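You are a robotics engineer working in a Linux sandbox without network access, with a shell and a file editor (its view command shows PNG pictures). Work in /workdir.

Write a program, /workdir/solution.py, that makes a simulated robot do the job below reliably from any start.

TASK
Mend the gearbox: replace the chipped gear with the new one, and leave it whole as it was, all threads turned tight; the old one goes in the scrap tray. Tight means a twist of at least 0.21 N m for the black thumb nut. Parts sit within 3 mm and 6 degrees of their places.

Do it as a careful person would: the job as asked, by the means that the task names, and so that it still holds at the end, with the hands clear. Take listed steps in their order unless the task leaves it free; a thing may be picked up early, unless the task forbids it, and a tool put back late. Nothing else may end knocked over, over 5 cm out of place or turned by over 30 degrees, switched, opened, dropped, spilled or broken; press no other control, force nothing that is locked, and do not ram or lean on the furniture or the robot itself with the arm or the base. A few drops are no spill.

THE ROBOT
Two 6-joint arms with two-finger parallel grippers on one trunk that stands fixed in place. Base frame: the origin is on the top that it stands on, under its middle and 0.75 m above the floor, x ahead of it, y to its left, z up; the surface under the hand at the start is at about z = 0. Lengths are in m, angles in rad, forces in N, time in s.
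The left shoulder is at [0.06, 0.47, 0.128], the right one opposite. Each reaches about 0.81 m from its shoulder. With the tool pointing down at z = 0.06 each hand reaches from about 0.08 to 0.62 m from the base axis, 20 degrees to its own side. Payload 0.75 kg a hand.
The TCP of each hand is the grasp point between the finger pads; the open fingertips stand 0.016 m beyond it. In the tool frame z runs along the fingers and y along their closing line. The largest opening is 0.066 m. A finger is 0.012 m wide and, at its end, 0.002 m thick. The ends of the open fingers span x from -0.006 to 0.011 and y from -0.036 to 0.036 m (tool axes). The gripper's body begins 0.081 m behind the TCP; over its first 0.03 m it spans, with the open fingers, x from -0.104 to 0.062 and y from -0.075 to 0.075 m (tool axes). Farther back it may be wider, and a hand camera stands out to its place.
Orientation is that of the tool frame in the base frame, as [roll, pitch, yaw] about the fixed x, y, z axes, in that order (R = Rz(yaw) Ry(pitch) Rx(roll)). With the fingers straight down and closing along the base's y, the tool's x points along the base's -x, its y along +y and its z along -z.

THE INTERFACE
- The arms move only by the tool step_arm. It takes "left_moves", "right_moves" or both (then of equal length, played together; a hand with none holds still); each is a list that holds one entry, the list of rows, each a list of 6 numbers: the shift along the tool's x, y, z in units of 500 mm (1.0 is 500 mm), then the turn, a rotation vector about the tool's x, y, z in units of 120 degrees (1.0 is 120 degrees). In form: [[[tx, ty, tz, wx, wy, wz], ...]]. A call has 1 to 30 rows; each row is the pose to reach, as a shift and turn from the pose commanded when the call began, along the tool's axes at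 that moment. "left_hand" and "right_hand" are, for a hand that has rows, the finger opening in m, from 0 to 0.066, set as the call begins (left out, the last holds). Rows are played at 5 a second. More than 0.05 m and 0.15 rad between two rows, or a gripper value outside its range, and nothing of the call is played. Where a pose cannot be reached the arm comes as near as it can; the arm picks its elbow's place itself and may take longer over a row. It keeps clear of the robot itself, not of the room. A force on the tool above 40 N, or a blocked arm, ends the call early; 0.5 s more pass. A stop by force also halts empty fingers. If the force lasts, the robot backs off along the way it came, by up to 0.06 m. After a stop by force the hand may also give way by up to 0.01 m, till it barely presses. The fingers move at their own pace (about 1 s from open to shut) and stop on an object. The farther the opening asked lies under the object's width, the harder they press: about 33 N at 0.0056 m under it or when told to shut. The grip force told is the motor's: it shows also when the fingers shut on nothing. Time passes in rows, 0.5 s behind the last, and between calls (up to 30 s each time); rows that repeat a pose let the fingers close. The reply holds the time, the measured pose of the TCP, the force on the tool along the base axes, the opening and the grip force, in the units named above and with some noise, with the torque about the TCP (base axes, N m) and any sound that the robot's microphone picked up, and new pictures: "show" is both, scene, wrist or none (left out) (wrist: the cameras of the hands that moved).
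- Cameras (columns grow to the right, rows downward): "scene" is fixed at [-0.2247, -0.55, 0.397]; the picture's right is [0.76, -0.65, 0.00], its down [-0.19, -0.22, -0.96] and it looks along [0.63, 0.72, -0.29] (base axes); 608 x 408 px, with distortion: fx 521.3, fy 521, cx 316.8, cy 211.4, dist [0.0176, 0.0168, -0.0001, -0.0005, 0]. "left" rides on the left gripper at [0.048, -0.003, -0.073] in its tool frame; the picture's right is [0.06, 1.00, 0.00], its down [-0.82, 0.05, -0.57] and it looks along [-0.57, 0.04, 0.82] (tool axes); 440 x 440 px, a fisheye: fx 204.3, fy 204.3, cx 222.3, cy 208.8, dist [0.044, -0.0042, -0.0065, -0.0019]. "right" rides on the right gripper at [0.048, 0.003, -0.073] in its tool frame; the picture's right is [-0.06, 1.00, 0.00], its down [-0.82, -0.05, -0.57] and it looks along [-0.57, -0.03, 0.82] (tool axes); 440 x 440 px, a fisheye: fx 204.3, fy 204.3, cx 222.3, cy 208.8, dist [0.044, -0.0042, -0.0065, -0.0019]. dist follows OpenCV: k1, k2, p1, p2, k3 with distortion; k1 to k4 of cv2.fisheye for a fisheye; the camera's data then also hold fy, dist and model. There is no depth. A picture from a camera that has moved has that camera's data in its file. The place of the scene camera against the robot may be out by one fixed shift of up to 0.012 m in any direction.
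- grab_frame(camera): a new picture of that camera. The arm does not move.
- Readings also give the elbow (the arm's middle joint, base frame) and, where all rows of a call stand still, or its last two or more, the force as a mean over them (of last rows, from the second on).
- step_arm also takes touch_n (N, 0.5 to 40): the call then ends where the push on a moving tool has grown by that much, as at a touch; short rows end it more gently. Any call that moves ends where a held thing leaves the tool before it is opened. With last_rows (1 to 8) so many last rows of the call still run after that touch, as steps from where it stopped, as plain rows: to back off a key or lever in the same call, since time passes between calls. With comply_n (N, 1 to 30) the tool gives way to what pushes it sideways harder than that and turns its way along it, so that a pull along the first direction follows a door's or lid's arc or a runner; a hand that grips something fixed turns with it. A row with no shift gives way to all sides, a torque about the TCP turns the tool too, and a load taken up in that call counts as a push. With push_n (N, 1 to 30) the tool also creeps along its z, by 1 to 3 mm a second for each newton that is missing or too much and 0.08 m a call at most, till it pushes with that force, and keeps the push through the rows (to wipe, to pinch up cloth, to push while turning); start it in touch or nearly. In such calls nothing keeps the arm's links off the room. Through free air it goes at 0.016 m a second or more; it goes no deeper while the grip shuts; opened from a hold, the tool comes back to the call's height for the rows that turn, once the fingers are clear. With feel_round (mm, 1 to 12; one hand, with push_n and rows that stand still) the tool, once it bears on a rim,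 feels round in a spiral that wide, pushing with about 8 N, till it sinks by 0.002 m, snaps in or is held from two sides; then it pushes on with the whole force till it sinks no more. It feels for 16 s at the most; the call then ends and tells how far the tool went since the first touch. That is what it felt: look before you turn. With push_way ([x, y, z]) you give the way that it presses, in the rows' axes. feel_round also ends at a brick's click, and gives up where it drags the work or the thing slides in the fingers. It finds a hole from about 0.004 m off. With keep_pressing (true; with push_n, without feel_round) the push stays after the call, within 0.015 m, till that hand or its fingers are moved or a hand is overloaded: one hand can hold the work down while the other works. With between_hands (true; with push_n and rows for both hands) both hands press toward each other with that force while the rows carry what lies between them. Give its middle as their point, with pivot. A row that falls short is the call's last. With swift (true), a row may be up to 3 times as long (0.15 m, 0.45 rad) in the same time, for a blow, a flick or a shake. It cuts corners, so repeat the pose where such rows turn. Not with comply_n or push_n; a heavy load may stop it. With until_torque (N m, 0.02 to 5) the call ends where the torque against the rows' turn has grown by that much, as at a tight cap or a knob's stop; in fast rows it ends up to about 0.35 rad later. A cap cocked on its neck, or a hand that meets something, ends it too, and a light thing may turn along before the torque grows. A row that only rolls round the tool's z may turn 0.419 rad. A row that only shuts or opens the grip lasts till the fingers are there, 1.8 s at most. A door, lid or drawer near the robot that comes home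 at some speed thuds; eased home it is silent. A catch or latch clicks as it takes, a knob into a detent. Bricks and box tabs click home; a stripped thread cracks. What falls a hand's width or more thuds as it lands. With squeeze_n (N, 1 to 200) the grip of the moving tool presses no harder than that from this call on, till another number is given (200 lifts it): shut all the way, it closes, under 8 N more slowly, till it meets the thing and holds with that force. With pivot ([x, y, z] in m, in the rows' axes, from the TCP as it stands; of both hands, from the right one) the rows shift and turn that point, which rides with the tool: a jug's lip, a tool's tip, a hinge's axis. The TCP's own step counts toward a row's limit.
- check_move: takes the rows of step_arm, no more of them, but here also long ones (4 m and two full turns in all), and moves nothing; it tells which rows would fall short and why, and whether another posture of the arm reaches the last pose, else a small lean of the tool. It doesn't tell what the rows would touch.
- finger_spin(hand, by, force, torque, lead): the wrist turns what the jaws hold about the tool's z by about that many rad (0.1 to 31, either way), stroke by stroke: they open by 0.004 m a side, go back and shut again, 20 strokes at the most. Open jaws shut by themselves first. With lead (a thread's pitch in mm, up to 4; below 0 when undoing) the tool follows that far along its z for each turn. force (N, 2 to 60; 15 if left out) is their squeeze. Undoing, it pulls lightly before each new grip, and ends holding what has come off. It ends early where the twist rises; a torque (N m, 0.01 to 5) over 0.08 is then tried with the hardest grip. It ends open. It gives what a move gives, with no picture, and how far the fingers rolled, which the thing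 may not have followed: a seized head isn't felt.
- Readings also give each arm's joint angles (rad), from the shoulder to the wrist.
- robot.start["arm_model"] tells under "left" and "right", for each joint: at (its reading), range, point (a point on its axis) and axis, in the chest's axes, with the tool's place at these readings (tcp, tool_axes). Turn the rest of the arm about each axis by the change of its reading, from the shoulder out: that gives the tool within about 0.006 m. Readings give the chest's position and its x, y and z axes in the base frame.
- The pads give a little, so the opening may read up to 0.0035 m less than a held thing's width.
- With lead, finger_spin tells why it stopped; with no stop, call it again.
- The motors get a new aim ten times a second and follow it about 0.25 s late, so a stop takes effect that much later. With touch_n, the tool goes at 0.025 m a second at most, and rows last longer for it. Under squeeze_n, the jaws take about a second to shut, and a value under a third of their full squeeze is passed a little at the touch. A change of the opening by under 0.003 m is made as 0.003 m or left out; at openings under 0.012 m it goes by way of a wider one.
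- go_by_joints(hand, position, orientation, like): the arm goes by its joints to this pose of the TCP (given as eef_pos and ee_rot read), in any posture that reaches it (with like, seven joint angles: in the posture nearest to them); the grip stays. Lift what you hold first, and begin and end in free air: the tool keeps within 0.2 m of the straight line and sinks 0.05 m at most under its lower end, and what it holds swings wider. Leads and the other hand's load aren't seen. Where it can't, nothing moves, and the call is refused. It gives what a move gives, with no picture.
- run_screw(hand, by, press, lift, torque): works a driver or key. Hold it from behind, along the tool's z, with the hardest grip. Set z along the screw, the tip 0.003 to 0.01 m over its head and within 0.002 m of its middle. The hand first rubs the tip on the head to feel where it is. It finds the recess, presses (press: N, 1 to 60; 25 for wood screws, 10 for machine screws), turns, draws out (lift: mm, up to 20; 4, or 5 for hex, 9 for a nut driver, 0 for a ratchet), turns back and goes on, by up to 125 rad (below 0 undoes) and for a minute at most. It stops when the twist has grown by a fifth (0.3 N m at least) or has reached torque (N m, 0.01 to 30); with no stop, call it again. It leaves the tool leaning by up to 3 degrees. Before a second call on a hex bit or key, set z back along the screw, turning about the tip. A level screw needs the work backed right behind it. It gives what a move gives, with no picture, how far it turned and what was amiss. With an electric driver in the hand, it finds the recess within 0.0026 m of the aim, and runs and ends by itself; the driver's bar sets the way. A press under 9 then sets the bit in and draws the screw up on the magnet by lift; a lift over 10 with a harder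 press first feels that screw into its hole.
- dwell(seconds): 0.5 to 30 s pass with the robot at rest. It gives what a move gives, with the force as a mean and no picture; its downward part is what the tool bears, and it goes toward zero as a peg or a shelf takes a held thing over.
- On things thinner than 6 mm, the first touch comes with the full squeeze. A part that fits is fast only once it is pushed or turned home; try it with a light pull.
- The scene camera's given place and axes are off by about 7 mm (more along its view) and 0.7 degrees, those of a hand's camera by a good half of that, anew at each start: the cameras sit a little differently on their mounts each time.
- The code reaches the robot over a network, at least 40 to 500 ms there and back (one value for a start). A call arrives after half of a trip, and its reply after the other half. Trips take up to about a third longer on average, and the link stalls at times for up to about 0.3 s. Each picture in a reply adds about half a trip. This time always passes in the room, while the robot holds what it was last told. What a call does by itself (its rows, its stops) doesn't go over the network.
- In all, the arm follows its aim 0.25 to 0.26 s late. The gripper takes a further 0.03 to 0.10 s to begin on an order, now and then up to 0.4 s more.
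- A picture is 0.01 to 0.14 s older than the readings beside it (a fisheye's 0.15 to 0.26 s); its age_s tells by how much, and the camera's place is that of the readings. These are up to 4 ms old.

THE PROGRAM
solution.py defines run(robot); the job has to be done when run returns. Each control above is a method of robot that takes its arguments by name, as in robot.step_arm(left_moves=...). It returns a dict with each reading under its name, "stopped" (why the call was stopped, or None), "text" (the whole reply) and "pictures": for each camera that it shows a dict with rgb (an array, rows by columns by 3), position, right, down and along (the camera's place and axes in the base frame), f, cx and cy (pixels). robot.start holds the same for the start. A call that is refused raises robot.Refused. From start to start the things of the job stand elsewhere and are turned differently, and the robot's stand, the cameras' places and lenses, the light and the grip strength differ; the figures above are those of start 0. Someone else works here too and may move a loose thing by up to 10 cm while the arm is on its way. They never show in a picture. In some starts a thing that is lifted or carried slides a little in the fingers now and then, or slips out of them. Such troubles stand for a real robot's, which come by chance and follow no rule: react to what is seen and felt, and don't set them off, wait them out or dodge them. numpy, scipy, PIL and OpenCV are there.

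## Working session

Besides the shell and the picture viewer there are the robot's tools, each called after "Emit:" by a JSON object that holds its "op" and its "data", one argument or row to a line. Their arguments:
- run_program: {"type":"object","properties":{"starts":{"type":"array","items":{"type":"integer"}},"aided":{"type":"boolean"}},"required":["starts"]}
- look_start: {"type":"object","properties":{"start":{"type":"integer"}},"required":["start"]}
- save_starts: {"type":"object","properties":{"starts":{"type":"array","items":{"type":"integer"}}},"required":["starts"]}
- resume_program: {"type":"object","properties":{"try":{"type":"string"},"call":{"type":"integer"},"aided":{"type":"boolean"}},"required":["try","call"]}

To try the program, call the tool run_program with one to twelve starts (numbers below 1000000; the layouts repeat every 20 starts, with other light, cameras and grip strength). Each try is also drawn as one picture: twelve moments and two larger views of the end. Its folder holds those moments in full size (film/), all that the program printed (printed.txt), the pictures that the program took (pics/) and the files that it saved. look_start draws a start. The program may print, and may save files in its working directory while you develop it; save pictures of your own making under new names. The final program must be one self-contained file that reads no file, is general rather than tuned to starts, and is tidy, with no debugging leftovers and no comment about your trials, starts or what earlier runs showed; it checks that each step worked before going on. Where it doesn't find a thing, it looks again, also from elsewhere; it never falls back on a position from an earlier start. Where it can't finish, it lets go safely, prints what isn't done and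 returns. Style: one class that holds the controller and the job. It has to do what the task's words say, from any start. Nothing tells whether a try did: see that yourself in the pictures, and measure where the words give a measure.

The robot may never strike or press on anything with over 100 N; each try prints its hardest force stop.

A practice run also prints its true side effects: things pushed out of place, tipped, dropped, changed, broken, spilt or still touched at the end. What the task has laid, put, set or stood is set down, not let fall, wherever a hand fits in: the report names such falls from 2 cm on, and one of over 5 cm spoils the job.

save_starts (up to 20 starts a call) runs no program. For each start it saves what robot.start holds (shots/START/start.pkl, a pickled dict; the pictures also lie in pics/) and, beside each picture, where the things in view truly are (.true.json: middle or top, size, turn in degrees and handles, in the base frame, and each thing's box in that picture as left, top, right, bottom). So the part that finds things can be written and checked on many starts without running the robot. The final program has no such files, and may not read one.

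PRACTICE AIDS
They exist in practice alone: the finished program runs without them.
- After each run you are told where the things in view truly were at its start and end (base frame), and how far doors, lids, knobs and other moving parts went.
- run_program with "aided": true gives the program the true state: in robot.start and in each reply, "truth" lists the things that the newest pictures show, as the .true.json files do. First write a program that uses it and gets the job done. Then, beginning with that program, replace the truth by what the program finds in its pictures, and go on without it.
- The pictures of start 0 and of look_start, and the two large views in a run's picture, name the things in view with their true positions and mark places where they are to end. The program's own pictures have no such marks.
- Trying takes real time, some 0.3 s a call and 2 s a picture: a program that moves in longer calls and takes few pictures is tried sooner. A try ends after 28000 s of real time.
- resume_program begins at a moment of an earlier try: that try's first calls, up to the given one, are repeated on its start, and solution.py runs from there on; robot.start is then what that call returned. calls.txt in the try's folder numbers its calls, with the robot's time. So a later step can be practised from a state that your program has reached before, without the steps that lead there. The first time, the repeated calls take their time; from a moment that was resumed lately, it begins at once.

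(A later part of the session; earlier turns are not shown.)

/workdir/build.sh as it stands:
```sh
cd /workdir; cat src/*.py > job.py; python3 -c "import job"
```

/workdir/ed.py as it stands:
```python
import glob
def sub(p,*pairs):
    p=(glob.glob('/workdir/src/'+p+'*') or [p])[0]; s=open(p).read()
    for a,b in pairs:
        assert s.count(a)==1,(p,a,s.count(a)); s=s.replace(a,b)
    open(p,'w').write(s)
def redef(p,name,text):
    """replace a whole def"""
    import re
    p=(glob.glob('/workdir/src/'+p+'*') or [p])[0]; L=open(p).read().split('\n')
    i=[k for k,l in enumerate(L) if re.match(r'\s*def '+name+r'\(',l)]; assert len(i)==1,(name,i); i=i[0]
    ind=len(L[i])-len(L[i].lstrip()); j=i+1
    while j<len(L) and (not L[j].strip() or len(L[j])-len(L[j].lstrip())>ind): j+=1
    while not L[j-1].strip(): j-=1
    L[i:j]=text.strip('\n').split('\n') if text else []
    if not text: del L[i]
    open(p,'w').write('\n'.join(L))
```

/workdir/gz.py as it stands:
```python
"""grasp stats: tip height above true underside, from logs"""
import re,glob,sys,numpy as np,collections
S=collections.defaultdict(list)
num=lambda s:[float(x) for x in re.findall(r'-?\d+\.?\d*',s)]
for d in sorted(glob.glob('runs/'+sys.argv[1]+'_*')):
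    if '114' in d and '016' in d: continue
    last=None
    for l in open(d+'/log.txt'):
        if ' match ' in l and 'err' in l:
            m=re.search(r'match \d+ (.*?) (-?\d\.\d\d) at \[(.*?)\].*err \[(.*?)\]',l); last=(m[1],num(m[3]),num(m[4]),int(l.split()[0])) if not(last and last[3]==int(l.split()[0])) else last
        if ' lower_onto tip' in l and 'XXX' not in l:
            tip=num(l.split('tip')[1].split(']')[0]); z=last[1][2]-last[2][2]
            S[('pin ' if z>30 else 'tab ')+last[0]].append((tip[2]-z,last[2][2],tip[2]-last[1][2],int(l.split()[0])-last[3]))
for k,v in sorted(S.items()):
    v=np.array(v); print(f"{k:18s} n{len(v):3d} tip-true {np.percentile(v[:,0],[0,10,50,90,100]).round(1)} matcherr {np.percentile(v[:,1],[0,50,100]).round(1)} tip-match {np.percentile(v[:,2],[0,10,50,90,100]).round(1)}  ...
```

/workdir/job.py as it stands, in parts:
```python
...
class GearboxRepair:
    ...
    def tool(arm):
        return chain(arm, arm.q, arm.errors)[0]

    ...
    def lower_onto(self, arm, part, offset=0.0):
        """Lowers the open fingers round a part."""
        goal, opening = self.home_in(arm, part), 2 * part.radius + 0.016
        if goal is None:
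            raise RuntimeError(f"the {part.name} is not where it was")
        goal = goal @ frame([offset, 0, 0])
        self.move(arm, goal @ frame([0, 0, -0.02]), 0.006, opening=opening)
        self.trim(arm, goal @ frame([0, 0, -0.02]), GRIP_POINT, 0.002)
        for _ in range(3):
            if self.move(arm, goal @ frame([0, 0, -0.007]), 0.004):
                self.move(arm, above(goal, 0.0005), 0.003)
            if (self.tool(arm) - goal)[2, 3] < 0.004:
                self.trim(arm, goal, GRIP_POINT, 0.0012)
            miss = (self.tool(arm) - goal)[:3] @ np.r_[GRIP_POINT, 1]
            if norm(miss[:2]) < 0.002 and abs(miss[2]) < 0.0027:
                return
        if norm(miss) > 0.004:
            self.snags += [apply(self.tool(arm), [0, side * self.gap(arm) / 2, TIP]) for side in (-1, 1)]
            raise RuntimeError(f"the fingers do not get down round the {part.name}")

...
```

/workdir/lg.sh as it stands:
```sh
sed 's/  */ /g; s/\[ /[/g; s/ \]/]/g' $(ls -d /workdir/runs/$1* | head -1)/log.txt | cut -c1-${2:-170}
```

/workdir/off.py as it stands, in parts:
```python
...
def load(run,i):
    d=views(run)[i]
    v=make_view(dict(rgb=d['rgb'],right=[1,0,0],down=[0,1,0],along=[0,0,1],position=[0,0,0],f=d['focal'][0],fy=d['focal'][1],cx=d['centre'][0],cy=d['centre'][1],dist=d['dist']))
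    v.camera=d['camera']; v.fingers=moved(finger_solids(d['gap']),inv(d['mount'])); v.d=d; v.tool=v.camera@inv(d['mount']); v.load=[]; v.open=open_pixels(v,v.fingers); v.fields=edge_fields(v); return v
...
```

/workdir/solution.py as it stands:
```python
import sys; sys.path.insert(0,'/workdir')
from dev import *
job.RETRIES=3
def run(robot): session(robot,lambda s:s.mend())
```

View /workdir/v/a.png

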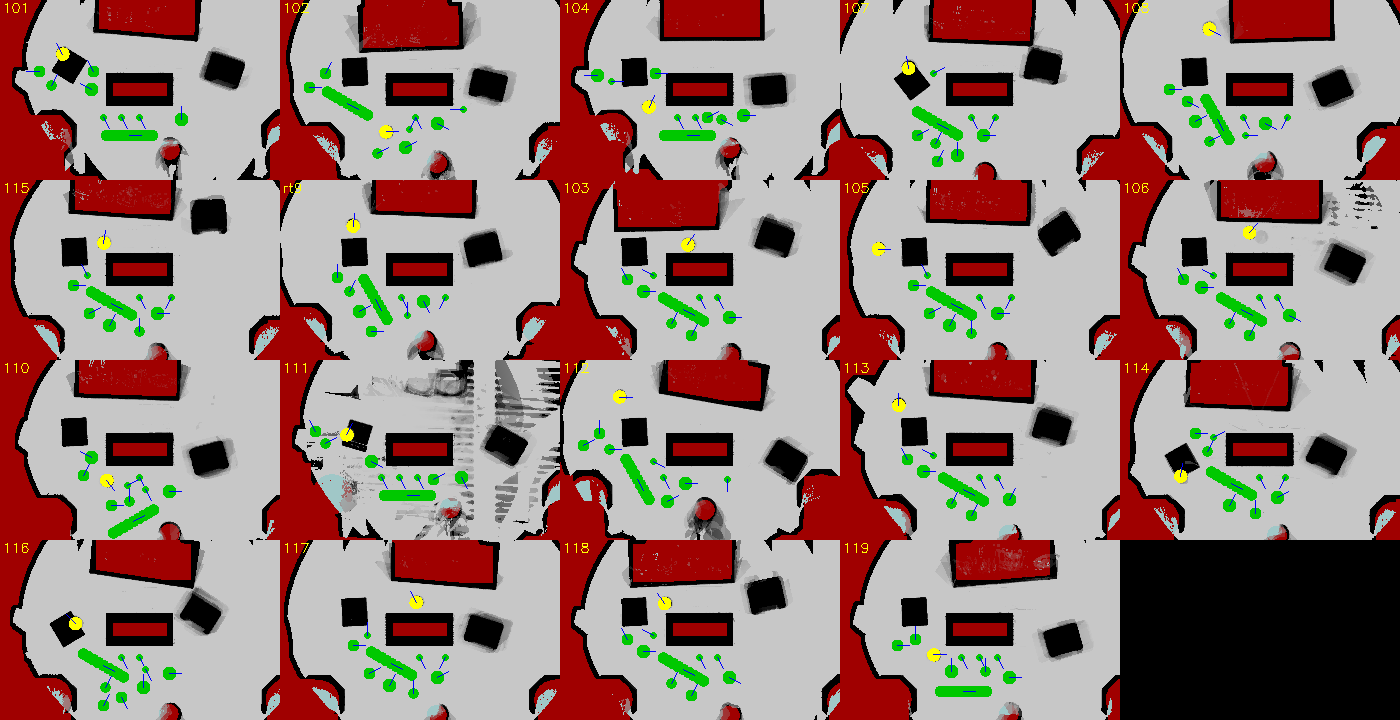

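Emit:
{"op": "run_program", "data": {
  "starts": [103,113,114,200,201,202,203,204,207,208],
  "aided": true
}}

```text
start 103: the program ran to its end; ended at 1601 s after 747 calls; force stops 0; side effects: none; picture: runs/017_start103/film.png
truly, at the start (base frame, m): twenty-eight-tooth gear middle [0.34, 0.098, 0.043], turned 96.0 degrees; new gear middle [0.437, 0.167, 0.007], turned -176.0 degrees; nineteen-tooth gear middle [0.34, 0.142, 0.056], turned -90.0 degrees; twenty-two-tooth gear middle [0.34, 0.098, 0.069], turned 98.0 degrees; twenty-two-tooth gear middle [0.34, 0.142, 0.069], turned -90.0 degrees; nineteen-tooth gear middle [0.34, 0.098, 0.082], turned 99.0 degrees; hub gear middle [0.34, 0.142, 0.088], turned -90.0 degrees; end plate middle [0.34, 0.12, 0.106], turned -90.0 degrees; black thumb nut middle [0.34, 0.212, 0.118], turned -90.0 degrees; black thumb nut middle [0.34, 0.028, 0.118], turned -90.0 degrees; chipped gear middle [0.34, 0.098, 0.056], turned 97.0 degrees; scrap tray top [0.458, -0.18, 0.004], turned -109.0 degrees; scrap tray middle [0.458, -0.18, 0.016], turned -109.0 degrees; leaflet middle [0.588, 0.253, 0.133], turned -89.0 degrees; packing card middle [0.41, 0.38, 0.003], turned -87.0 degrees
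truly, at the end (base frame, m): twenty-eight-tooth gear middle [0.34, 0.098, 0.043], turned 97.0 degrees; new gear middle [0.34, 0.098, 0.056], turned 127.0 degrees; twenty-two-tooth gear middle [0.34, 0.098, 0.069], turned 115.0 degrees; twenty-two-tooth gear middle [0.34, 0.142, 0.069], turned -73.0 degrees; nineteen-tooth gear middle [0.34, 0.098, 0.082], turned 119.0 degrees; hub gear middle [0.34, 0.142, 0.088], turned -104.0 degrees; end plate middle [0.34, 0.12, 0.106], turned -91.0 degrees; black thumb nut middle [0.34, 0.212, 0.118], turned -25.0 degrees; black thumb nut middle [0.34, 0.028, 0.118], turned -13.0 degrees; chipped gear middle [0.458, -0.183, 0.011], turned 1.0 degrees; scrap tray top [0.458, -0.181, 0.004], turned -109.0 degrees; packing card middle [0.41, 0.38, 0.003], turned -87.0 degrees; leaflet middle [0.588, 0.253, 0.133], turned -89.0 degrees; scrap tray middle [0.458, -0.181, 0.016], turned -109.0 degrees
Trying again: the end plate is not where it was.
The gearbox is mended.

start 113: the program ran to its end; ended at 1418 s after 762 calls; force stops 0; side effects: none; picture: runs/017_start113/film.png
truly, at the start (base frame, m): twenty-eight-tooth gear middle [0.34, 0.098, 0.043], turned 96.0 degrees; sixteen-tooth gear middle [0.34, 0.142, 0.043], turned -90.0 degrees; new gear middle [0.515, 0.442, 0.007], turned 103.0 degrees; nineteen-tooth gear middle [0.34, 0.142, 0.056], turned -90.0 degrees; twenty-two-tooth gear middle [0.34, 0.098, 0.069], turned 98.0 degrees; twenty-two-tooth gear middle [0.34, 0.142, 0.069], turned -90.0 degrees; nineteen-tooth gear middle [0.34, 0.098, 0.082], turned 99.0 degrees; hub gear middle [0.34, 0.142, 0.088], turned -90.0 degrees; bronze collar middle [0.34, 0.098, 0.095],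 turned -90.0 degrees; end plate middle [0.34, 0.12, 0.106], turned -90.0 degrees; black thumb nut middle [0.34, 0.212, 0.118], turned -90.0 degrees; black thumb nut middle [0.34, 0.028, 0.118], turned -90.0 degrees; chipped gear middle [0.34, 0.098, 0.056], turned 97.0 degrees; scrap tray top [0.424, -0.169, 0.004], turned -106.0 degrees; scrap tray middle [0.424, -0.169, 0.016], turned -106.0 degrees; packing card middle [0.41, 0.38, 0.003], turned -87.0 degrees
truly, at the end (base frame, m): twenty-eight-tooth gear middle [0.34, 0.098, 0.043], turned 97.0 degrees; sixteen-tooth gear middle [0.34, 0.142, 0.043], turned -90.0 degrees; new gear middle [0.34, 0.098, 0.056], turned 17.0 degrees; nineteen-tooth gear middle [0.34, 0.142, 0.056], turned -98.0 degrees; twenty-two-tooth gear middle [0.34, 0.098, 0.069], turned 115.0 degrees; twenty-two-tooth gear middle [0.34, 0.142, 0.069], turned -73.0 degrees; nineteen-tooth gear middle [0.34, 0.098, 0.082], turned 96.0 degrees; hub gear middle [0.34, 0.142, 0.088], turned -104.0 degrees; bronze collar middle [0.34, 0.098, 0.095], turned -90.0 degrees; end plate middle [0.34, 0.12, 0.106], turned -90.0 degrees; black thumb nut middle [0.34, 0.212, 0.118], turned -24.0 degrees; black thumb nut middle [0.34, 0.028, 0.118], turned -35.0 degrees; chipped gear middle [0.425, -0.169, 0.011], turned 95.0 degrees; scrap tray top [0.424, -0.169, 0.004], turned -106.0 degrees; packing card middle [0.41, 0.38, 0.003], turned -87.0 degrees; scrap tray middle [0.424, -0.169, 0.016], turned -106.0 degrees
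The gearbox is mended.

start 114: the program ran to its end; ended at 1410 s after 726 calls; force stops 0; side effects: none; picture: runs/017_start114/film.png
truly, at the start (base frame, m): twenty-eight-tooth gear middle [0.34, 0.048, 0.043], turned 96.0 degrees; sixteen-tooth gear middle [0.34, 0.092, 0.043], turned -90.0 degrees; new gear middle [0.233, 0.379, 0.013], turned -129.0 degrees; nineteen-tooth gear middle [0.34, 0.092, 0.056], turned -90.0 degrees; twenty-two-tooth gear middle [0.34, 0.048, 0.069], turned 98.0 degrees; twenty-two-tooth gear middle [0.34, 0.092, 0.069], turned -90.0 degrees; nineteen-tooth gear middle [0.34, 0.048, 0.082], turned 99.0 degrees; hub gear middle [0.34, 0.092, 0.088], turned -90.0 degrees; end plate middle [0.34, 0.07, 0.106], turned -90.0 degrees; black thumb nut middle [0.34, 0.162, 0.118], turned -90.0 degrees; black thumb nut middle [0.34, -0.022, 0.118], turned -90.0 degrees; chipped gear middle [0.34, 0.048, 0.056], turned 97.0 degrees; scrap tray top [0.313, -0.198, 0.004], turned -117.0 degrees; scrap tray middle [0.313, -0.198, 0.016], turned -117.0 degrees; leaflet middle [0.597, 0.153, 0.133], turned -93.0 degrees; packing card middle [0.294, 0.378, 0.003], turned -60.0 degrees
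truly, at the end (base frame, m): twenty-eight-tooth gear middle [0.34, 0.048, 0.043], turned 96.0 degrees; sixteen-tooth gear middle [0.34, 0.092, 0.043], turned -90.0 degrees; new gear middle [0.34, 0.048, 0.056], turned 141.0 degrees; nineteen-tooth gear middle [0.34, 0.092, 0.056], turned -91.0 degrees; twenty-two-tooth gear middle [0.34, 0.048, 0.069], turned 98.0 degrees; twenty-two-tooth gear middle [0.34, 0.092, 0.069], turned -74.0 degrees; nineteen-tooth gear middle [0.34, 0.048, 0.082], turned 99.0 degrees; hub gear middle [0.34, 0.092, 0.088], turned -76.0 degrees; end plate middle [0.34, 0.07, 0.106], turned -91.0 degrees; black thumb nut middle [0.34, 0.162, 0.118], turned -15.0 degrees; black thumb nut middle [0.34, -0.022, 0.118], turned -36.0 degrees; chipped gear middle [0.314, -0.198, 0.011], turned -9.0 degrees; scrap tray top [0.313, -0.198, 0.004], turned -117.0 degrees; packing card middle [0.294, 0.378, 0.003], turned -60.0 degrees; scrap tray middle [0.313, -0.198, 0.016], turned -117.0 degrees
Trying again: the end plate slipped out of the fingers.
Trying again: the right twenty-two-tooth gear slipped out of the fingers.
The gearbox is mended.

start 200: the program ran to its end; ended at 1443 s after 685 calls; force stops 0; side effects: none; picture: runs/017_start200/film.png
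truly, at the start (base frame, m): twenty-eight-tooth gear middle [0.34, 0.098, 0.043], turned 96.0 degrees; new gear middle [0.405, 0.36, 0.011], turned 18.0 degrees; nineteen-tooth gear middle [0.34, 0.142, 0.056], turned -90.0 degrees; twenty-two-tooth gear middle [0.34, 0.098, 0.069], turned 98.0 degrees; twenty-two-tooth gear middle [0.34, 0.142, 0.069], turned -90.0 degrees; nineteen-tooth gear middle [0.34, 0.098, 0.082], turned 99.0 degrees; hub gear middle [0.34, 0.142, 0.088], turned -90.0 degrees; end plate middle [0.34, 0.12, 0.106], turned -90.0 degrees; black thumb nut middle [0.34, 0.212, 0.118], turned -90.0 degrees; black thumb nut middle [0.34, 0.028, 0.118], turned -90.0 degrees; chipped gear middle [0.34, 0.098, 0.056], turned 97.0 degrees; scrap tray top [0.326, -0.201, 0.004], turned -76.0 degrees; packing card middle [0.389, 0.42, 0.003], turned -50.0 degrees; scrap tray middle [0.326, -0.201, 0.016], turned -76.0 degrees; leaflet middle [0.64, 0.099, 0.133], turned -88.0 degrees
truly, at the end (base frame, m): twenty-eight-tooth gear middle [0.34, 0.098, 0.043], turned 96.0 degrees; new gear middle [0.34, 0.098, 0.056], turned -3.0 degrees; nineteen-tooth gear middle [0.34, 0.142, 0.056], turned -92.0 degrees; twenty-two-tooth gear middle [0.34, 0.098, 0.069], turned 114.0 degrees; twenty-two-tooth gear middle [0.34, 0.142, 0.069], turned -106.0 degrees; nineteen-tooth gear middle [0.34, 0.098, 0.082], turned 97.0 degrees; hub gear middle [0.34, 0.142, 0.088], turned -104.0 degrees; end plate middle [0.34, 0.12, 0.106], turned -90.0 degrees; black thumb nut middle [0.34, 0.212, 0.118], turned -26.0 degrees; black thumb nut middle [0.34, 0.028, 0.118], turned -27.0 degrees; chipped gear middle [0.325, -0.202, 0.011], turned 25.0 degrees; scrap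 tray top [0.326, -0.201, 0.004], turned -76.0 degrees; packing card middle [0.388, 0.421, 0.003], turned -50.0 degrees; scrap tray middle [0.326, -0.201, 0.016], turned -76.0 degrees
The gearbox is mended.

start 201: the program ran to its end; ended at 1510 s after 717 calls; force stops 0; side effects: none; picture: runs/017_start201/film.png
truly, at the start (base frame, m): twenty-eight-tooth gear middle [0.24, 0.098, 0.043], turned 96.0 degrees; sixteen-tooth gear middle [0.24, 0.142, 0.043], turned -90.0 degrees; new gear middle [0.382, 0.426, 0.013], turned 116.0 degrees; nineteen-tooth gear middle [0.24, 0.142, 0.056], turned -90.0 degrees; twenty-two-tooth gear middle [0.24, 0.098, 0.069], turned 98.0 degrees; twenty-two-tooth gear middle [0.24, 0.142, 0.069], turned -90.0 degrees; nineteen-tooth gear middle [0.24, 0.098, 0.082], turned 99.0 degrees; hub gear middle [0.24, 0.142, 0.088], turned -90.0 degrees; end plate middle [0.24, 0.12, 0.106], turned -90.0 degrees; black thumb nut middle [0.24, 0.212, 0.118], turned -90.0 degrees; black thumb nut middle [0.24, 0.028, 0.118], turned -90.0 degrees; chipped gear middle [0.24, 0.098, 0.056], turned 97.0 degrees; scrap tray top [0.313, -0.222, 0.004], turned -108.0 degrees; leaflet middle [0.544, 0.088, 0.133], turned -95.0 degrees; packing card middle [0.336, 0.401, 0.003], turned -122.0 degrees; scrap tray middle [0.313, -0.222, 0.016], turned -108.0 degrees
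truly, at the end (base frame, m): twenty-eight-tooth gear middle [0.24, 0.098, 0.043], turned 96.0 degrees; sixteen-tooth gear middle [0.24, 0.142, 0.043], turned -90.0 degrees; new gear middle [0.24, 0.098, 0.056], turned -3.0 degrees; nineteen-tooth gear middle [0.24, 0.142, 0.056], turned -91.0 degrees; twenty-two-tooth gear middle [0.24, 0.098, 0.069], turned 81.0 degrees; twenty-two-tooth gear middle [0.24, 0.142, 0.069], turned 90.0 degrees; nineteen-tooth gear middle [0.24, 0.098, 0.082], turned 99.0 degrees; hub gear middle [0.24, 0.142, 0.088], turned -90.0 degrees; end plate middle [0.24, 0.12, 0.106], turned -90.0 degrees; black thumb nut middle [0.24, 0.212, 0.118], turned -20.0 degrees; black thumb nut middle [0.24, 0.028, 0.118], turned -12.0 degrees; chipped gear middle [0.312, -0.224, 0.011], turned 36.0 degrees; scrap tray top [0.313, -0.222, 0.004], turned -108.0 degrees; packing card middle [0.336, 0.401, 0.003], turned -122.0 degrees; scrap tray middle [0.313, -0.222, 0.016], turned -108.0 degrees
The gearbox is mended.

start 202: the program ran to its end; ended at 1506 s after 729 calls; force stops 0; side effects: none; picture: runs/017_start202/film.png
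truly, at the start (base frame, m): twenty-eight-tooth gear middle [0.29, 0.048, 0.043], turned 96.0 degrees; sixteen-tooth gear middle [0.29, 0.092, 0.043], turned -90.0 degrees; new gear middle [0.12, 0.203, 0.007], turned -127.0 degrees; nineteen-tooth gear middle [0.29, 0.092, 0.056], turned -90.0 degrees; twenty-two-tooth gear middle [0.29, 0.048, 0.069], turned 98.0 degrees; twenty-two-tooth gear middle [0.29, 0.092, 0.069], turned -90.0 degrees; nineteen-tooth gear middle [0.29, 0.048, 0.082], turned 99.0 degrees; hub gear middle [0.29, 0.092, 0.088], turned -90.0 degrees; bronze collar middle [0.29, 0.048, 0.095], turned -90.0 degrees; end plate middle [0.29, 0.07, 0.106], turned -90.0 degrees; black thumb nut middle [0.29, 0.162, 0.118], turned -90.0 degrees; black thumb nut middle [0.29, -0.022, 0.118], turned -90.0 degrees; chipped gear middle [0.29, 0.048, 0.056], turned 97.0 degrees; scrap tray top [0.306, -0.206, 0.004], turned -103.0 degrees; packing card middle [0.36, 0.33, 0.003], turned -87.0 degrees; leaflet middle [0.539, 0.107, 0.133], turned -88.0 degrees
truly, at the end (base frame, m): twenty-eight-tooth gear middle [0.29, 0.048, 0.043], turned 96.0 degrees; sixteen-tooth gear middle [0.29, 0.092, 0.043], turned -90.0 degrees; new gear middle [0.29, 0.048, 0.056], turned -131.0 degrees; nineteen-tooth gear middle [0.29, 0.092, 0.056], turned -92.0 degrees; twenty-two-tooth gear middle [0.29, 0.048, 0.069], turned 98.0 degrees; twenty-two-tooth gear middle [0.29, 0.092, 0.069], turned -91.0 degrees; nineteen-tooth gear middle [0.29, 0.048, 0.082], turned 119.0 degrees; hub gear middle [0.29, 0.092, 0.088], turned -91.0 degrees; bronze collar middle [0.29, 0.048, 0.095], turned -102.0 degrees; end plate middle [0.29, 0.069, 0.106], turned -90.0 degrees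; black thumb nut middle [0.29, 0.162, 0.118], turned -17.0 degrees; black thumb nut middle [0.29, -0.022, 0.118], turned -38.0 degrees; chipped gear middle [0.306, -0.204, 0.011], turned -1.0 degrees; packing card middle [0.36, 0.33, 0.003], turned -87.0 degrees; scrap tray middle [0.306, -0.206, 0.016], turned -103.0 degrees
The gearbox is mended.

start 203: the program ran to its end; ended at 1473 s after 744 calls; force stops 0; side effects: none; picture: runs/017_start203/film.png
truly, at the start (base frame, m): twenty-eight-tooth gear middle [0.34, 0.098, 0.043], turned 96.0 degrees; sixteen-tooth gear middle [0.34, 0.142, 0.043], turned -90.0 degrees; new gear middle [0.437, 0.167, 0.007], turned -176.0 degrees; nineteen-tooth gear middle [0.34, 0.142, 0.056], turned -90.0 degrees; twenty-two-tooth gear middle [0.34, 0.098, 0.069], turned 98.0 degrees; twenty-two-tooth gear middle [0.34, 0.142, 0.069], turned -90.0 degrees; nineteen-tooth gear middle [0.34, 0.098, 0.082], turned 99.0 degrees; hub gear middle [0.34, 0.142, 0.088], turned -90.0 degrees; end plate middle [0.34, 0.12, 0.106], turned -90.0 degrees; black thumb nut middle [0.34, 0.212, 0.118], turned -90.0 degrees; black thumb nut middle [0.34, 0.028, 0.118], turned -90.0 degrees; chipped gear middle [0.34, 0.098, 0.056], turned 97.0 degrees; scrap tray top [0.458, -0.18, 0.004], turned -109.0 degrees; scrap tray middle [0.458, -0.18, 0.016], turned -109.0 degrees; leaflet middle [0.588, 0.254, 0.133], turned -89.0 degrees; packing card middle [0.41, 0.38, 0.003], turned -87.0 degrees
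truly, at the end (base frame, m): twenty-eight-tooth gear middle [0.34, 0.098, 0.043], turned 96.0 degrees; sixteen-tooth gear middle [0.34, 0.142, 0.043], turned -90.0 degrees; new gear middle [0.34, 0.098, 0.056], turned 126.0 degrees; nineteen-tooth gear middle [0.34, 0.142, 0.056], turned -90.0 degrees; twenty-two-tooth gear middle [0.34, 0.098, 0.069], turned -166.0 degrees; twenty-two-tooth gear middle [0.34, 0.142, 0.069], turned -90.0 degrees; nineteen-tooth gear middle [0.34, 0.098, 0.082], turned 119.0 degrees; hub gear middle [0.34, 0.142, 0.088], turned -91.0 degrees; end plate middle [0.34, 0.12, 0.106], turned -90.0 degrees; black thumb nut middle [0.34, 0.212, 0.118], turned -16.0 degrees; black thumb nut middle [0.34, 0.028, 0.118], turned -148.0 degrees; chipped gear middle [0.46, -0.182, 0.011], turned 1.0 degrees; scrap tray top [0.458, -0.18, 0.004], turned -109.0 degrees; packing card middle [0.41, 0.38, 0.003], turned -87.0 degrees; scrap tray middle [0.458, -0.18, 0.016], turned -109.0 degrees; leaflet middle [0.588, 0.254, 0.133], turned -89.0 degrees
Trying again: the right twenty-two-tooth gear slipped out of the fingers.
Trying again: the end plate slipped out of the fingers.
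The gearbox is mended.

start 204: the program ran to its end; ended at 1711 s after 759 calls; force stops 0; side effects: none; picture: runs/017_start204/film.png
truly, at the start (base frame, m): twenty-eight-tooth gear middle [0.24, 0.098, 0.043], turned 96.0 degrees; sixteen-tooth gear middle [0.24, 0.142, 0.043], turned -90.0 degrees; new gear middle [0.171, 0.322, 0.007], turned -84.0 degrees; nineteen-tooth gear middle [0.24, 0.142, 0.056], turned -90.0 degrees; twenty-two-tooth gear middle [0.24, 0.098, 0.069], turned 98.0 degrees; twenty-two-tooth gear middle [0.24, 0.142, 0.069], turned -90.0 degrees; nineteen-tooth gear middle [0.24, 0.098, 0.082], turned 99.0 degrees; hub gear middle [0.24, 0.142, 0.088], turned -90.0 degrees; end plate middle [0.24, 0.12, 0.106], turned -90.0 degrees; black thumb nut middle [0.24, 0.212, 0.118], turned -90.0 degrees; black thumb nut middle [0.24, 0.028, 0.118], turned -90.0 degrees; chipped gear middle [0.24, 0.098, 0.056], turned 97.0 degrees; scrap tray top [0.237, -0.159, 0.004], turned -86.0 degrees; packing card middle [0.31, 0.38, 0.003], turned -87.0 degrees; leaflet middle [0.53, 0.07, 0.133], turned -90.0 degrees; scrap tray middle [0.237, -0.159, 0.016], turned -86.0 degrees
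truly, at the end (base frame, m): twenty-eight-tooth gear middle [0.24, 0.098, 0.043], turned 96.0 degrees; sixteen-tooth gear middle [0.24, 0.142, 0.043], turned -90.0 degrees; new gear middle [0.24, 0.098, 0.056], turned -146.0 degrees; nineteen-tooth gear middle [0.24, 0.142, 0.056], turned -91.0 degrees; twenty-two-tooth gear middle [0.24, 0.098, 0.069], turned 32.0 degrees; twenty-two-tooth gear middle [0.24, 0.142, 0.069], turned -25.0 degrees; nineteen-tooth gear middle [0.24, 0.098, 0.082], turned 80.0 degrees; hub gear middle [0.24, 0.142, 0.088], turned 25.0 degrees; end plate middle [0.24, 0.12, 0.106], turned -90.0 degrees; black thumb nut middle [0.24, 0.212, 0.118], turned -19.0 degrees; black thumb nut middle [0.24, 0.028, 0.118], turned -13.0 degrees; chipped gear middle [0.239, -0.157, 0.011], turned 12.0 degrees; scrap tray top [0.237, -0.159, 0.004], turned -86.0 degrees; packing card middle [0.31, 0.38, 0.003], turned -87.0 degrees; scrap tray middle [0.237, -0.159, 0.016], turned -86.0 degrees
The gearbox is mended.

start 207: the program ran to its end; ended at 1355 s after 732 calls; force stops 0; side effects: none; picture: runs/017_start207/film.png
truly, at the start (base frame, m): twenty-eight-tooth gear middle [0.34, -0.002, 0.043], turned 96.0 degrees; sixteen-tooth gear middle [0.34, 0.042, 0.043], turned -90.0 degrees; new gear middle [0.425, 0.304, 0.013], turned -46.0 degrees; nineteen-tooth gear middle [0.34, 0.042, 0.056], turned -90.0 degrees; twenty-two-tooth gear middle [0.34, -0.002, 0.069], turned 98.0 degrees; twenty-two-tooth gear middle [0.34, 0.042, 0.069], turned -90.0 degrees; nineteen-tooth gear middle [0.34, -0.002, 0.082], turned 99.0 degrees; hub gear middle [0.34, 0.042, 0.088], turned -90.0 degrees; end plate middle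 [0.34, 0.02, 0.106], turned -90.0 degrees; black thumb nut middle [0.34, 0.112, 0.118], turned -90.0 degrees; black thumb nut middle [0.34, -0.072, 0.118], turned -90.0 degrees; chipped gear middle [0.34, -0.002, 0.056], turned 97.0 degrees; scrap tray top [0.426, -0.235, 0.004], turned -102.0 degrees; scrap tray middle [0.426, -0.235, 0.016], turned -102.0 degrees; packing card middle [0.371, 0.291, 0.003], turned -52.0 degrees; leaflet middle [0.615, 0.012, 0.133], turned -92.0 degrees
truly, at the end (base frame, m): twenty-eight-tooth gear middle [0.34, -0.002, 0.043], turned 96.0 degrees; sixteen-tooth gear middle [0.34, 0.042, 0.043], turned -90.0 degrees; new gear middle [0.34, -0.002, 0.056], turned -146.0 degrees; nineteen-tooth gear middle [0.34, 0.042, 0.056], turned -91.0 degrees; twenty-two-tooth gear middle [0.34, -0.002, 0.069], turned 115.0 degrees; twenty-two-tooth gear middle [0.34, 0.042, 0.069], turned -156.0 degrees; nineteen-tooth gear middle [0.34, -0.002, 0.082], turned 119.0 degrees; hub gear middle [0.34, 0.042, 0.088], turned -90.0 degrees; end plate middle [0.34, 0.019, 0.106], turned -90.0 degrees; black thumb nut middle [0.34, 0.112, 0.118], turned -21.0 degrees; black thumb nut middle [0.34, -0.072, 0.118], turned 41.0 degrees; chipped gear middle [0.427, -0.234, 0.011], turned 2.0 degrees; scrap tray top [0.426, -0.235, 0.004], turned -102.0 degrees; packing card middle [0.37, 0.291, 0.003], turned -52.0 degrees; scrap tray middle [0.426, -0.235, 0.016], turned -102.0 degrees
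Trying again: the right thumb nut is not where it was.
The gearbox is mended.

start 208: the program ran to its end; ended at 1661 s after 721 calls; force stops 0; side effects: none; picture: runs/017_start208/film.png
truly, at the start (base frame, m): twenty-eight-tooth gear middle [0.29, -0.002, 0.043], turned 96.0 degrees; sixteen-tooth gear middle [0.29, 0.042, 0.043], turned -90.0 degrees; new gear middle [0.532, 0.22, 0.007], turned 66.0 degrees; nineteen-tooth gear middle [0.29, 0.042, 0.056], turned -90.0 degrees; twenty-two-tooth gear middle [0.29, -0.002, 0.069], turned 98.0 degrees; twenty-two-tooth gear middle [0.29, 0.042, 0.069], turned -90.0 degrees; nineteen-tooth gear middle [0.29, -0.002, 0.082], turned 99.0 degrees; hub gear middle [0.29, 0.042, 0.088], turned -90.0 degrees; bronze collar middle [0.29, -0.002, 0.095], turned -90.0 degrees; end plate middle [0.29, 0.02, 0.106], turned -90.0 degrees; black thumb nut middle [0.29, 0.112, 0.118], turned -90.0 degrees; black thumb nut middle [0.29, -0.072, 0.118], turned -90.0 degrees; chipped gear middle [0.29, -0.002, 0.056], turned 97.0 degrees; scrap tray top [0.295, -0.272, 0.004], turned -68.0 degrees; packing card middle [0.36, 0.28, 0.003], turned -87.0 degrees; scrap tray middle [0.295, -0.272, 0.016], turned -68.0 degrees
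truly, at the end (base frame, m): twenty-eight-tooth gear middle [0.29, -0.002, 0.043], turned 96.0 degrees; sixteen-tooth gear middle [0.29, 0.042, 0.043], turned -90.0 degrees; new gear middle [0.29, -0.002, 0.056], turned 97.0 degrees; nineteen-tooth gear middle [0.29, 0.042, 0.056], turned -90.0 degrees; twenty-two-tooth gear middle [0.29, -0.002, 0.069], turned 98.0 degrees; twenty-two-tooth gear middle [0.29, 0.042, 0.069], turned -90.0 degrees; nineteen-tooth gear middle [0.29, -0.002, 0.082], turned -173.0 degrees; hub gear middle [0.29, 0.042, 0.088], turned -113.0 degrees; bronze collar middle [0.29, -0.002, 0.095], turned -75.0 degrees; end plate middle [0.29, 0.02, 0.106], turned -90.0 degrees; black thumb nut middle [0.29, 0.112, 0.118], turned -32.0 degrees; black thumb nut middle [0.29, -0.072, 0.118], turned -36.0 degrees; chipped gear middle [0.297, -0.273, 0.011], turned 34.0 degrees; scrap tray top [0.295, -0.272, 0.004], turned -68.0 degrees; scrap tray middle [0.295, -0.272, 0.016], turned -68.0 degrees; packing card middle [0.36, 0.28, 0.003], turned -87.0 degrees
Trying again: the hub gear slipped out of the fingers.
Trying again: the fingers do not get down round the nineteen-tooth gear.
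The gearbox is mended.
```

```bash
cd /workdir && cp job.py job_v2.py; for r in 015 016 017; do for d in runs/${r}_*; do sed 's/  */ /g; s/\[ /[/g' $d/log.txt | grep "XXX.*slipped" | sed "s/^/${d:5:3}_${d:14} /; s/slipped out of the fingers//; s/lean.*gap/gap/; s/ F .*//"; done; done; python3 gz.py 017 | cut -c1-100; ./lg.sh 017_start208 170 | grep -B4 -A3 "XXX lower"
```

```text
015_102 301 569 XXX take_off: the left twenty-two-tooth gear  tip [-0.2 19.7 93.6] gap 14.9 33.1
015_102 488 915 XXX put_on: the nineteen-tooth gear  tip [-238.4 62.1 154.9] gap 0.0 25.5
015_102 559 1031 XXX put_on: the bronze collar  tip [-126.2 52.9 33.8] gap 0.0 23.0
015_104 294 584 XXX take_off: the left twenty-two-tooth gear  tip [128.7 347.4 141.4] gap 0.0 22.3
016_112 386 729 XXX put_on: the new gear  tip [4.1 -18. 150.7] gap 0.0 17.0
016_112 493 918 XXX put_on: the nineteen-tooth gear  tip [177.3 233.6 136.8] gap 0.0 25.0
016_116 439 977 XXX put_on: the right twenty-two-tooth gear  tip [119.5 233.4 25.9] gap 0.0 25.8
016_119 423 877 XXX put_on: the right twenty-two-tooth gear  tip [178.4 207.7 34. ] gap 0.0 25.7
017_114 215 442 XXX take_off: the end plate  tip [-138.9 108.1 64.5] gap 0.0 25.7
017_114 422 837 XXX put_on: the right twenty-two-tooth gear  tip [-252.2 54.1 24.6] gap 0.0 25.2
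017_203 437 847 XXX put_on: the right twenty-two-tooth gear  tip [-289.6 0.1 29.3] gap 0.0 26.0
017_203 593 1145 XXX put_on: the end plate  tip [-161.1 67.7 141.7] gap 0.0 25.3
017_208 253 603 XXX take_off: the hub gear  tip [-0.2 21.2 102.1] gap 14.7 32.9
pin bronze colla   n 10 tip-true [2.7 3.8 4.2 5.5 5.9] matcherr [-0.6  0.1  0.6] tip-match [3.2 3.6 
pin chipped gear   n 10 tip-true [3.1 3.3 3.9 4.6 5. ] matcherr [-2.  -1.3 -1. ] tip-match [4.1 4.6 
pin end plate      n 10 tip-true [1.9 2.1 4.4 5.7 6. ] matcherr [-1.8 -1.1 -0.3] tip-match [3.  3.2 
pin hub gear       n 11 tip-true [2.8 3.3 4.3 5.2 5.4] matcherr [-0.7 -0.2  0. ] tip-match [2.9 3.6 
pin left thumb n   n 10 tip-true [4.  4.2 4.8 5.2 6.5] matcherr [-0.4  0.2  1.9] tip-match [3.4 3.7 
pin left twenty-   n 10 tip-true [2.3 2.4 4.2 5.3 5.9] matcherr [-1.3 -0.4  0.1] tip-match [2.8 3.  
pin nineteen-too   n 10 tip-true [3.1 3.1 3.7 5.7 6.2] matcherr [-0.8 -0.4  0.4] tip-match [3.1 3.2 
pin right thumb    n 10 tip-true [3.3 3.5 5.2 6.6 7.7] matcherr [-0.2  0.4  1. ] tip-match [2.5 2.8 
pin right twenty   n 10 tip-true [2.8 3.4 4.  6.2 6.4] matcherr [-0.9 -0.4  0.2] tip-match [3.3 3.7 
tab bronze colla   n 10 tip-true [2.7 2.9 4.7 5.4 5.7] matcherr [-0.3  0.4  0.7] tip-match [2.5 2.7 
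tab chipped gear   n  8 tip-true [2.2 2.5 3.  3.8 4.6] matcherr [-1.7 -1.4 -0.7] tip-match [2.9 3.7 
tab end plate      n 11 tip-true [2.7 3.3 3.9 4.8 5.7] matcherr [-1.2 -0.6  0.1] tip-match [3.7 3.8 
tab hub gear       n 10 tip-true [2.2 2.4 3.2 4.2 4.3] matcherr [-1.5 -0.8 -0.3] tip-match [2.5 3.7 
tab left thumb n   n 10 tip-true [2.1 2.1 3.  3.7 4. ] matcherr [-1.8 -1.  -0.3] tip-match [3.  3.1 
tab left twenty-   n 10 tip-true [2.1 2.3 3.2 4.2 4.7] matcherr [-1.6 -0.9 -0.4] tip-match [3.2 3.3 
tab new gear       n 10 tip-true [1.9 2.5 3.9 4.7 4.9] matcherr [-4.8 -0.8  0.5] tip-match [3.4 4.  
tab nineteen-too   n 10 tip-true [1.8 2.  3.2 4.5 4.7] matcherr [-1.4 -0.9 -0.7] tip-match [2.7 2.8 
tab right thumb    n 10 tip-true [1.9 2.7 3.3 4.2 4.4] matcherr [-1.6 -1.  -0.5] tip-match [2.6 3.2 
tab right twenty   n 12 tip-true [0.9 1.2 3.1 4.8 4.9] matcherr [-1.5 -1.2 -0.5] tip-match [2.1 2.7 
281 664 match 52 hub gear 0.72 at [-151.8 242.1 -1.5] d [-0.5 0.6 -1.7] tilt [0.7 -0.4] yaw 44.1 err [-1.7 0. -2.] tilt 0 yaw -85.0
281 664 === MARK take_off nineteen-tooth gear
284 674 sight 53 left 0.97 390 [-0.1 -0. 0.2]
284 674 match 53 nineteen-too 0.61 at [-0.4 -22.4 75.4] d [-0.4 -0.4 -0.1] tilt [0. 0.1] yaw -2.2 err [-0.4 -0.4 -0.2] tilt 0 yaw 130.0
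291 685 XXX lower_onto: the fingers do not get down round the nineteen-tooth gear tip [-0.5 -25.1 83.9] lean [0. -0.2] yaw -92.0 gap 58.0 0.1 F [1.6, -4.1, 4.3] [0.13, 0.
296 694 sight 54 left 0.99 378 [-0.5 -0.1 -0.3]
296 694 match 54 nineteen-too 0.60 at [0. -22.1 75.1] d [0. -0.1 -0.4] tilt [0. -0.] yaw 16.9 err [0. -0.1 -0.5] tilt 0 yaw 130.0
296 694 match 54 nineteen-too 0.57 at [-0.3 -21.6 77.] d [-0.3 0.4 -1.] tilt [0.1 -0.1] yaw -2.2 err [-0.3 0.4 1.4] tilt 0 yaw 130.0
```

```bash
cd /workdir && python3 calls.py 017_start208 285 292 | cut -c1-150; for x in "016_start116 439" "016_start119 423" "017_start114 422" "017_start203 437"; do set -- $x; echo $1; ./lg.sh $1 150 | grep -B4 "^$2 .*XXX" | grep -v "sight" | sed -n '1p;4p'; python3 calls.py $1 $(($2-1)) $2 | cut -c1-150; done; python3 - <<'E'
import pickle,glob,collections,numpy as np
# gaps right after closing for picks
S=collections.Counter()
for d in sorted(glob.glob('/workdir/runs/017_*')):
    L=pickle.load(open(d+'/log.pkl','rb')); out=[]
    for i,(n,k,r) in enumerate(L[:-1]):
        h='left' if 'left_moves' in k else 'right'
        if n=='step_arm' and k.get(h+'_hand')==0 and len(k[h+'_moves'][0])==1 and .044<r[h+'_finger_gap']<.05: out.append(f"{r[h+'_finger_gap']*1e3:.1f}>{L[i+1][2][h+'_finger_gap']*1e3:.1f}")
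    print(d[-3:],*out)
E
```

```text
285 3 [-0.6 1. 13.3 -9.1 -18.5 32.7] {'left_hand': 0.057999999999999996} -> [ 0.5 -25.3 94. ] dq F [8.2, -17.9, 1.8] -0.01 58.0
286 2 [-0.7 -2.1 7.6 -7.2 -9.7 4.2] -> [-0.7 -25.3 84.5] dq [ 2 -8 45 0 -47 0] F [9.7, -18.4, 1.7] -0.04 58.0
287 2 [-0.1 0.5 4.1 -2.7 -2.5 -0.5] -> [-0.8 -25.9 83.3] dq [ 0 -2 7 1 -10 0] F [8.2, -17.3, 1.2] 0.01 58.0
288 1 [-1.2 0.7 -6.5 -3.4 -2.8 1.1] -> [-0.7 -24.1 84. ] dq [1 -2 1 -6 6 2] F [5.1, -7.9, -2.6] 0.0 58.0
289 2 [2.3 1.4 22.1 19. 25.5 -5.5] -> [ 0. -25.8 82.4] dq [ 0 -2 8 2 -18 -3] F [2.9, -7.7, 3.2] -0.06 58.0
290 2 [-1.6 -0.2 -7.7 2.7 -0.4 -6.6] -> [-0.4 -25.9 87.8] dq [-1 0 -18 4 21 3] F [-6.4, 13.1, -3.1] -0.05 58.0
291 3 [2.3 0.1 11.3 2.7 11.6 4.4] -> [-0.6 -25.1 83.9] dq [ 0 0 12 0 -11 1] F [1.6, -4.1, 4.3] 0.0 58.0
292 1 [0. 0. 0. 0. 0. 0.] {'squeeze_n': 200, 'left_hand': 0.058} -> [-0.6 -25. 83.4] dq [0 0 2 0 -2 0] F [2.2, -3.0, 3.3] 0.02 58.0
016_start116
432 964 match 78 right twenty 0.68 at [121.5 237.7 -0.1] d [0.1 -0.1 0.4] tilt [0. 0.] yaw 24.7 err [0.5 -0.3 -0.7] tilt 0 yaw 90.0
 !! 439 step_arm stopped in row 6 (left hand): the held thing left the tool; the commanded pose is now the measured one 
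438 1 [0. 0. 0. 0. 0. 0.] {'squeeze_n': 200, 'left_hand': 0.0} -> [120.4 234.4 2.3] dq F [-2.2, 0.4, 6.3] -0.01 46.6
439 9 [ 0.1 6.1 -57.5 -34.9 -7.2 -4.5] -> [119.5 233.4 26. ] dq [ 3 -44 -23 1 67 0] F [-1.7, 0.2, 0.0] -0.04 0.0
016_start119
418 867 match 76 right twenty 0.58 at [175.7 206.5 -0.1] d [0.2 0.2 0.4] tilt [0. 0.] yaw 98.0 err [0.7 -0.5 -0.7] tilt 0 yaw 180.0
 !! 423 step_arm stopped in row 8 (left hand): the held thing left the tool; the commanded pose is now the measured one 
422 1 [0. 0. 0. 0. 0. 0.] {'squeeze_n': 200, 'left_hand': 0.0} -> [177.8 207.3 2.4] dq F [2.1, -0.2, 7.4] 0.01 46.5
423 9 [-5.8 0.7 -60.3 12.1 -36.7 -7.1] -> [178.4 207.7 34. ] dq [ 2 -38 -49 -6 94 3] F [5.4, -2.0, 1.3] 0.02 0.0
017_start114
416 827 match 77 right twenty 0.56 at [-255. 55.5 -0.9] d [0.2 -0.5 -0.9] tilt [0. 0.] yaw 99.1 err [-1. -0.5 -1.5] tilt 0 yaw -179.0
 !! 422 step_arm stopped in row 5 (left hand): the held thing left the tool; the commanded pose is now the measured one 
421 1 [0. 0. 0. 0. 0. 0.] {'squeeze_n': 200, 'left_hand': 0.0} -> [-251.8 55. 1.9] dq F [0.7, 1.8, 8.8] -0.07 46.4
422 9 [ 1.8 -5. -56. 37.3 1.7 5.3] -> [-252.2 54.1 24.7] dq [ 2 -49 -24 -2 69 4] F [1.4, -3.2, 2.3] -0.01 0.0
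017_start203
430 837 match 78 right twenty 0.69 at [-287.3 1.4 -0.6] d [0.4 -0.5 -0.6] tilt [-0. 0.] yaw 70.7 err [-0.3 0.4 -1.2] tilt 0 yaw 136.0
 !! 437 step_arm stopped in row 6 (left hand): the held thing left the tool; the commanded pose is now the measured one 
436 1 [0. 0. 0. 0. 0. 0.] {'squeeze_n': 200, 'left_hand': 0.0} -> [-290. 0.3 1.5] dq F [1.5, -0.8, 4.9] 0.02 46.5
437 9 [-0.6 1.4 -56.4 -34.8 -16.8 -0.4] -> [-289.6 0.1 29.4] dq [ 0 -58 -32 -3 89 3] F [0.0, 4.1, -1.7] 0.0 0.0
103 45.6>45.6 46.4>46.4 46.4>46.4 48.3>48.3 47.9>47.9 46.4>46.4 46.4>46.4 45.6>45.6
113 45.5>45.5 46.5>46.5 46.5>46.5 46.5>46.5 46.5>46.5 45.5>45.5
114 45.6>45.6 46.4>46.4 46.4>46.4 47.2>47.2 47.8>47.8 46.4>0.0 46.4>46.4 46.4>46.4 45.6>45.6
200 45.6>45.6 46.4>46.4 46.4>46.4 48.1>48.1 46.4>46.4 46.4>46.4 45.6>45.6
201 45.6>45.6 46.4>46.4 46.4>46.4 48.2>48.2 46.4>46.4 46.4>46.4 45.6>45.6
202 45.5>45.5 46.4>46.4 46.4>46.4 46.9>46.9 47.3>47.3 46.4>46.4 46.4>46.4 45.5>45.5
203 45.5>45.5 46.5>46.5 46.5>46.5 46.5>0.0 46.5>46.5 46.4>46.4 45.5>45.5 45.5>45.5
204 45.4>45.4 46.4>46.4 46.4>46.4 48.3>48.3 48.0>48.0 46.4>46.4 46.4>46.4 45.4>45.4
207 45.5>45.5 46.5>46.5 46.5>46.5 46.5>46.5 46.5>46.5 45.5>45.5
208 45.5>45.5 46.5>46.5 46.5>46.2 47.3>47.3 46.5>46.5 46.5>46.5 45.5>45.5
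```

```bash
cd /workdir && python3 - <<'E'
from ed import *
sub('70',("(self.tool(arm) - goal)[2, 3] < 0.004:","(self.tool(arm) - goal)[2, 3] < 0.006:"))
E
./build.sh; cp job.py solution.py; cp job.py job_v2.py
```

```text
(no output)
```

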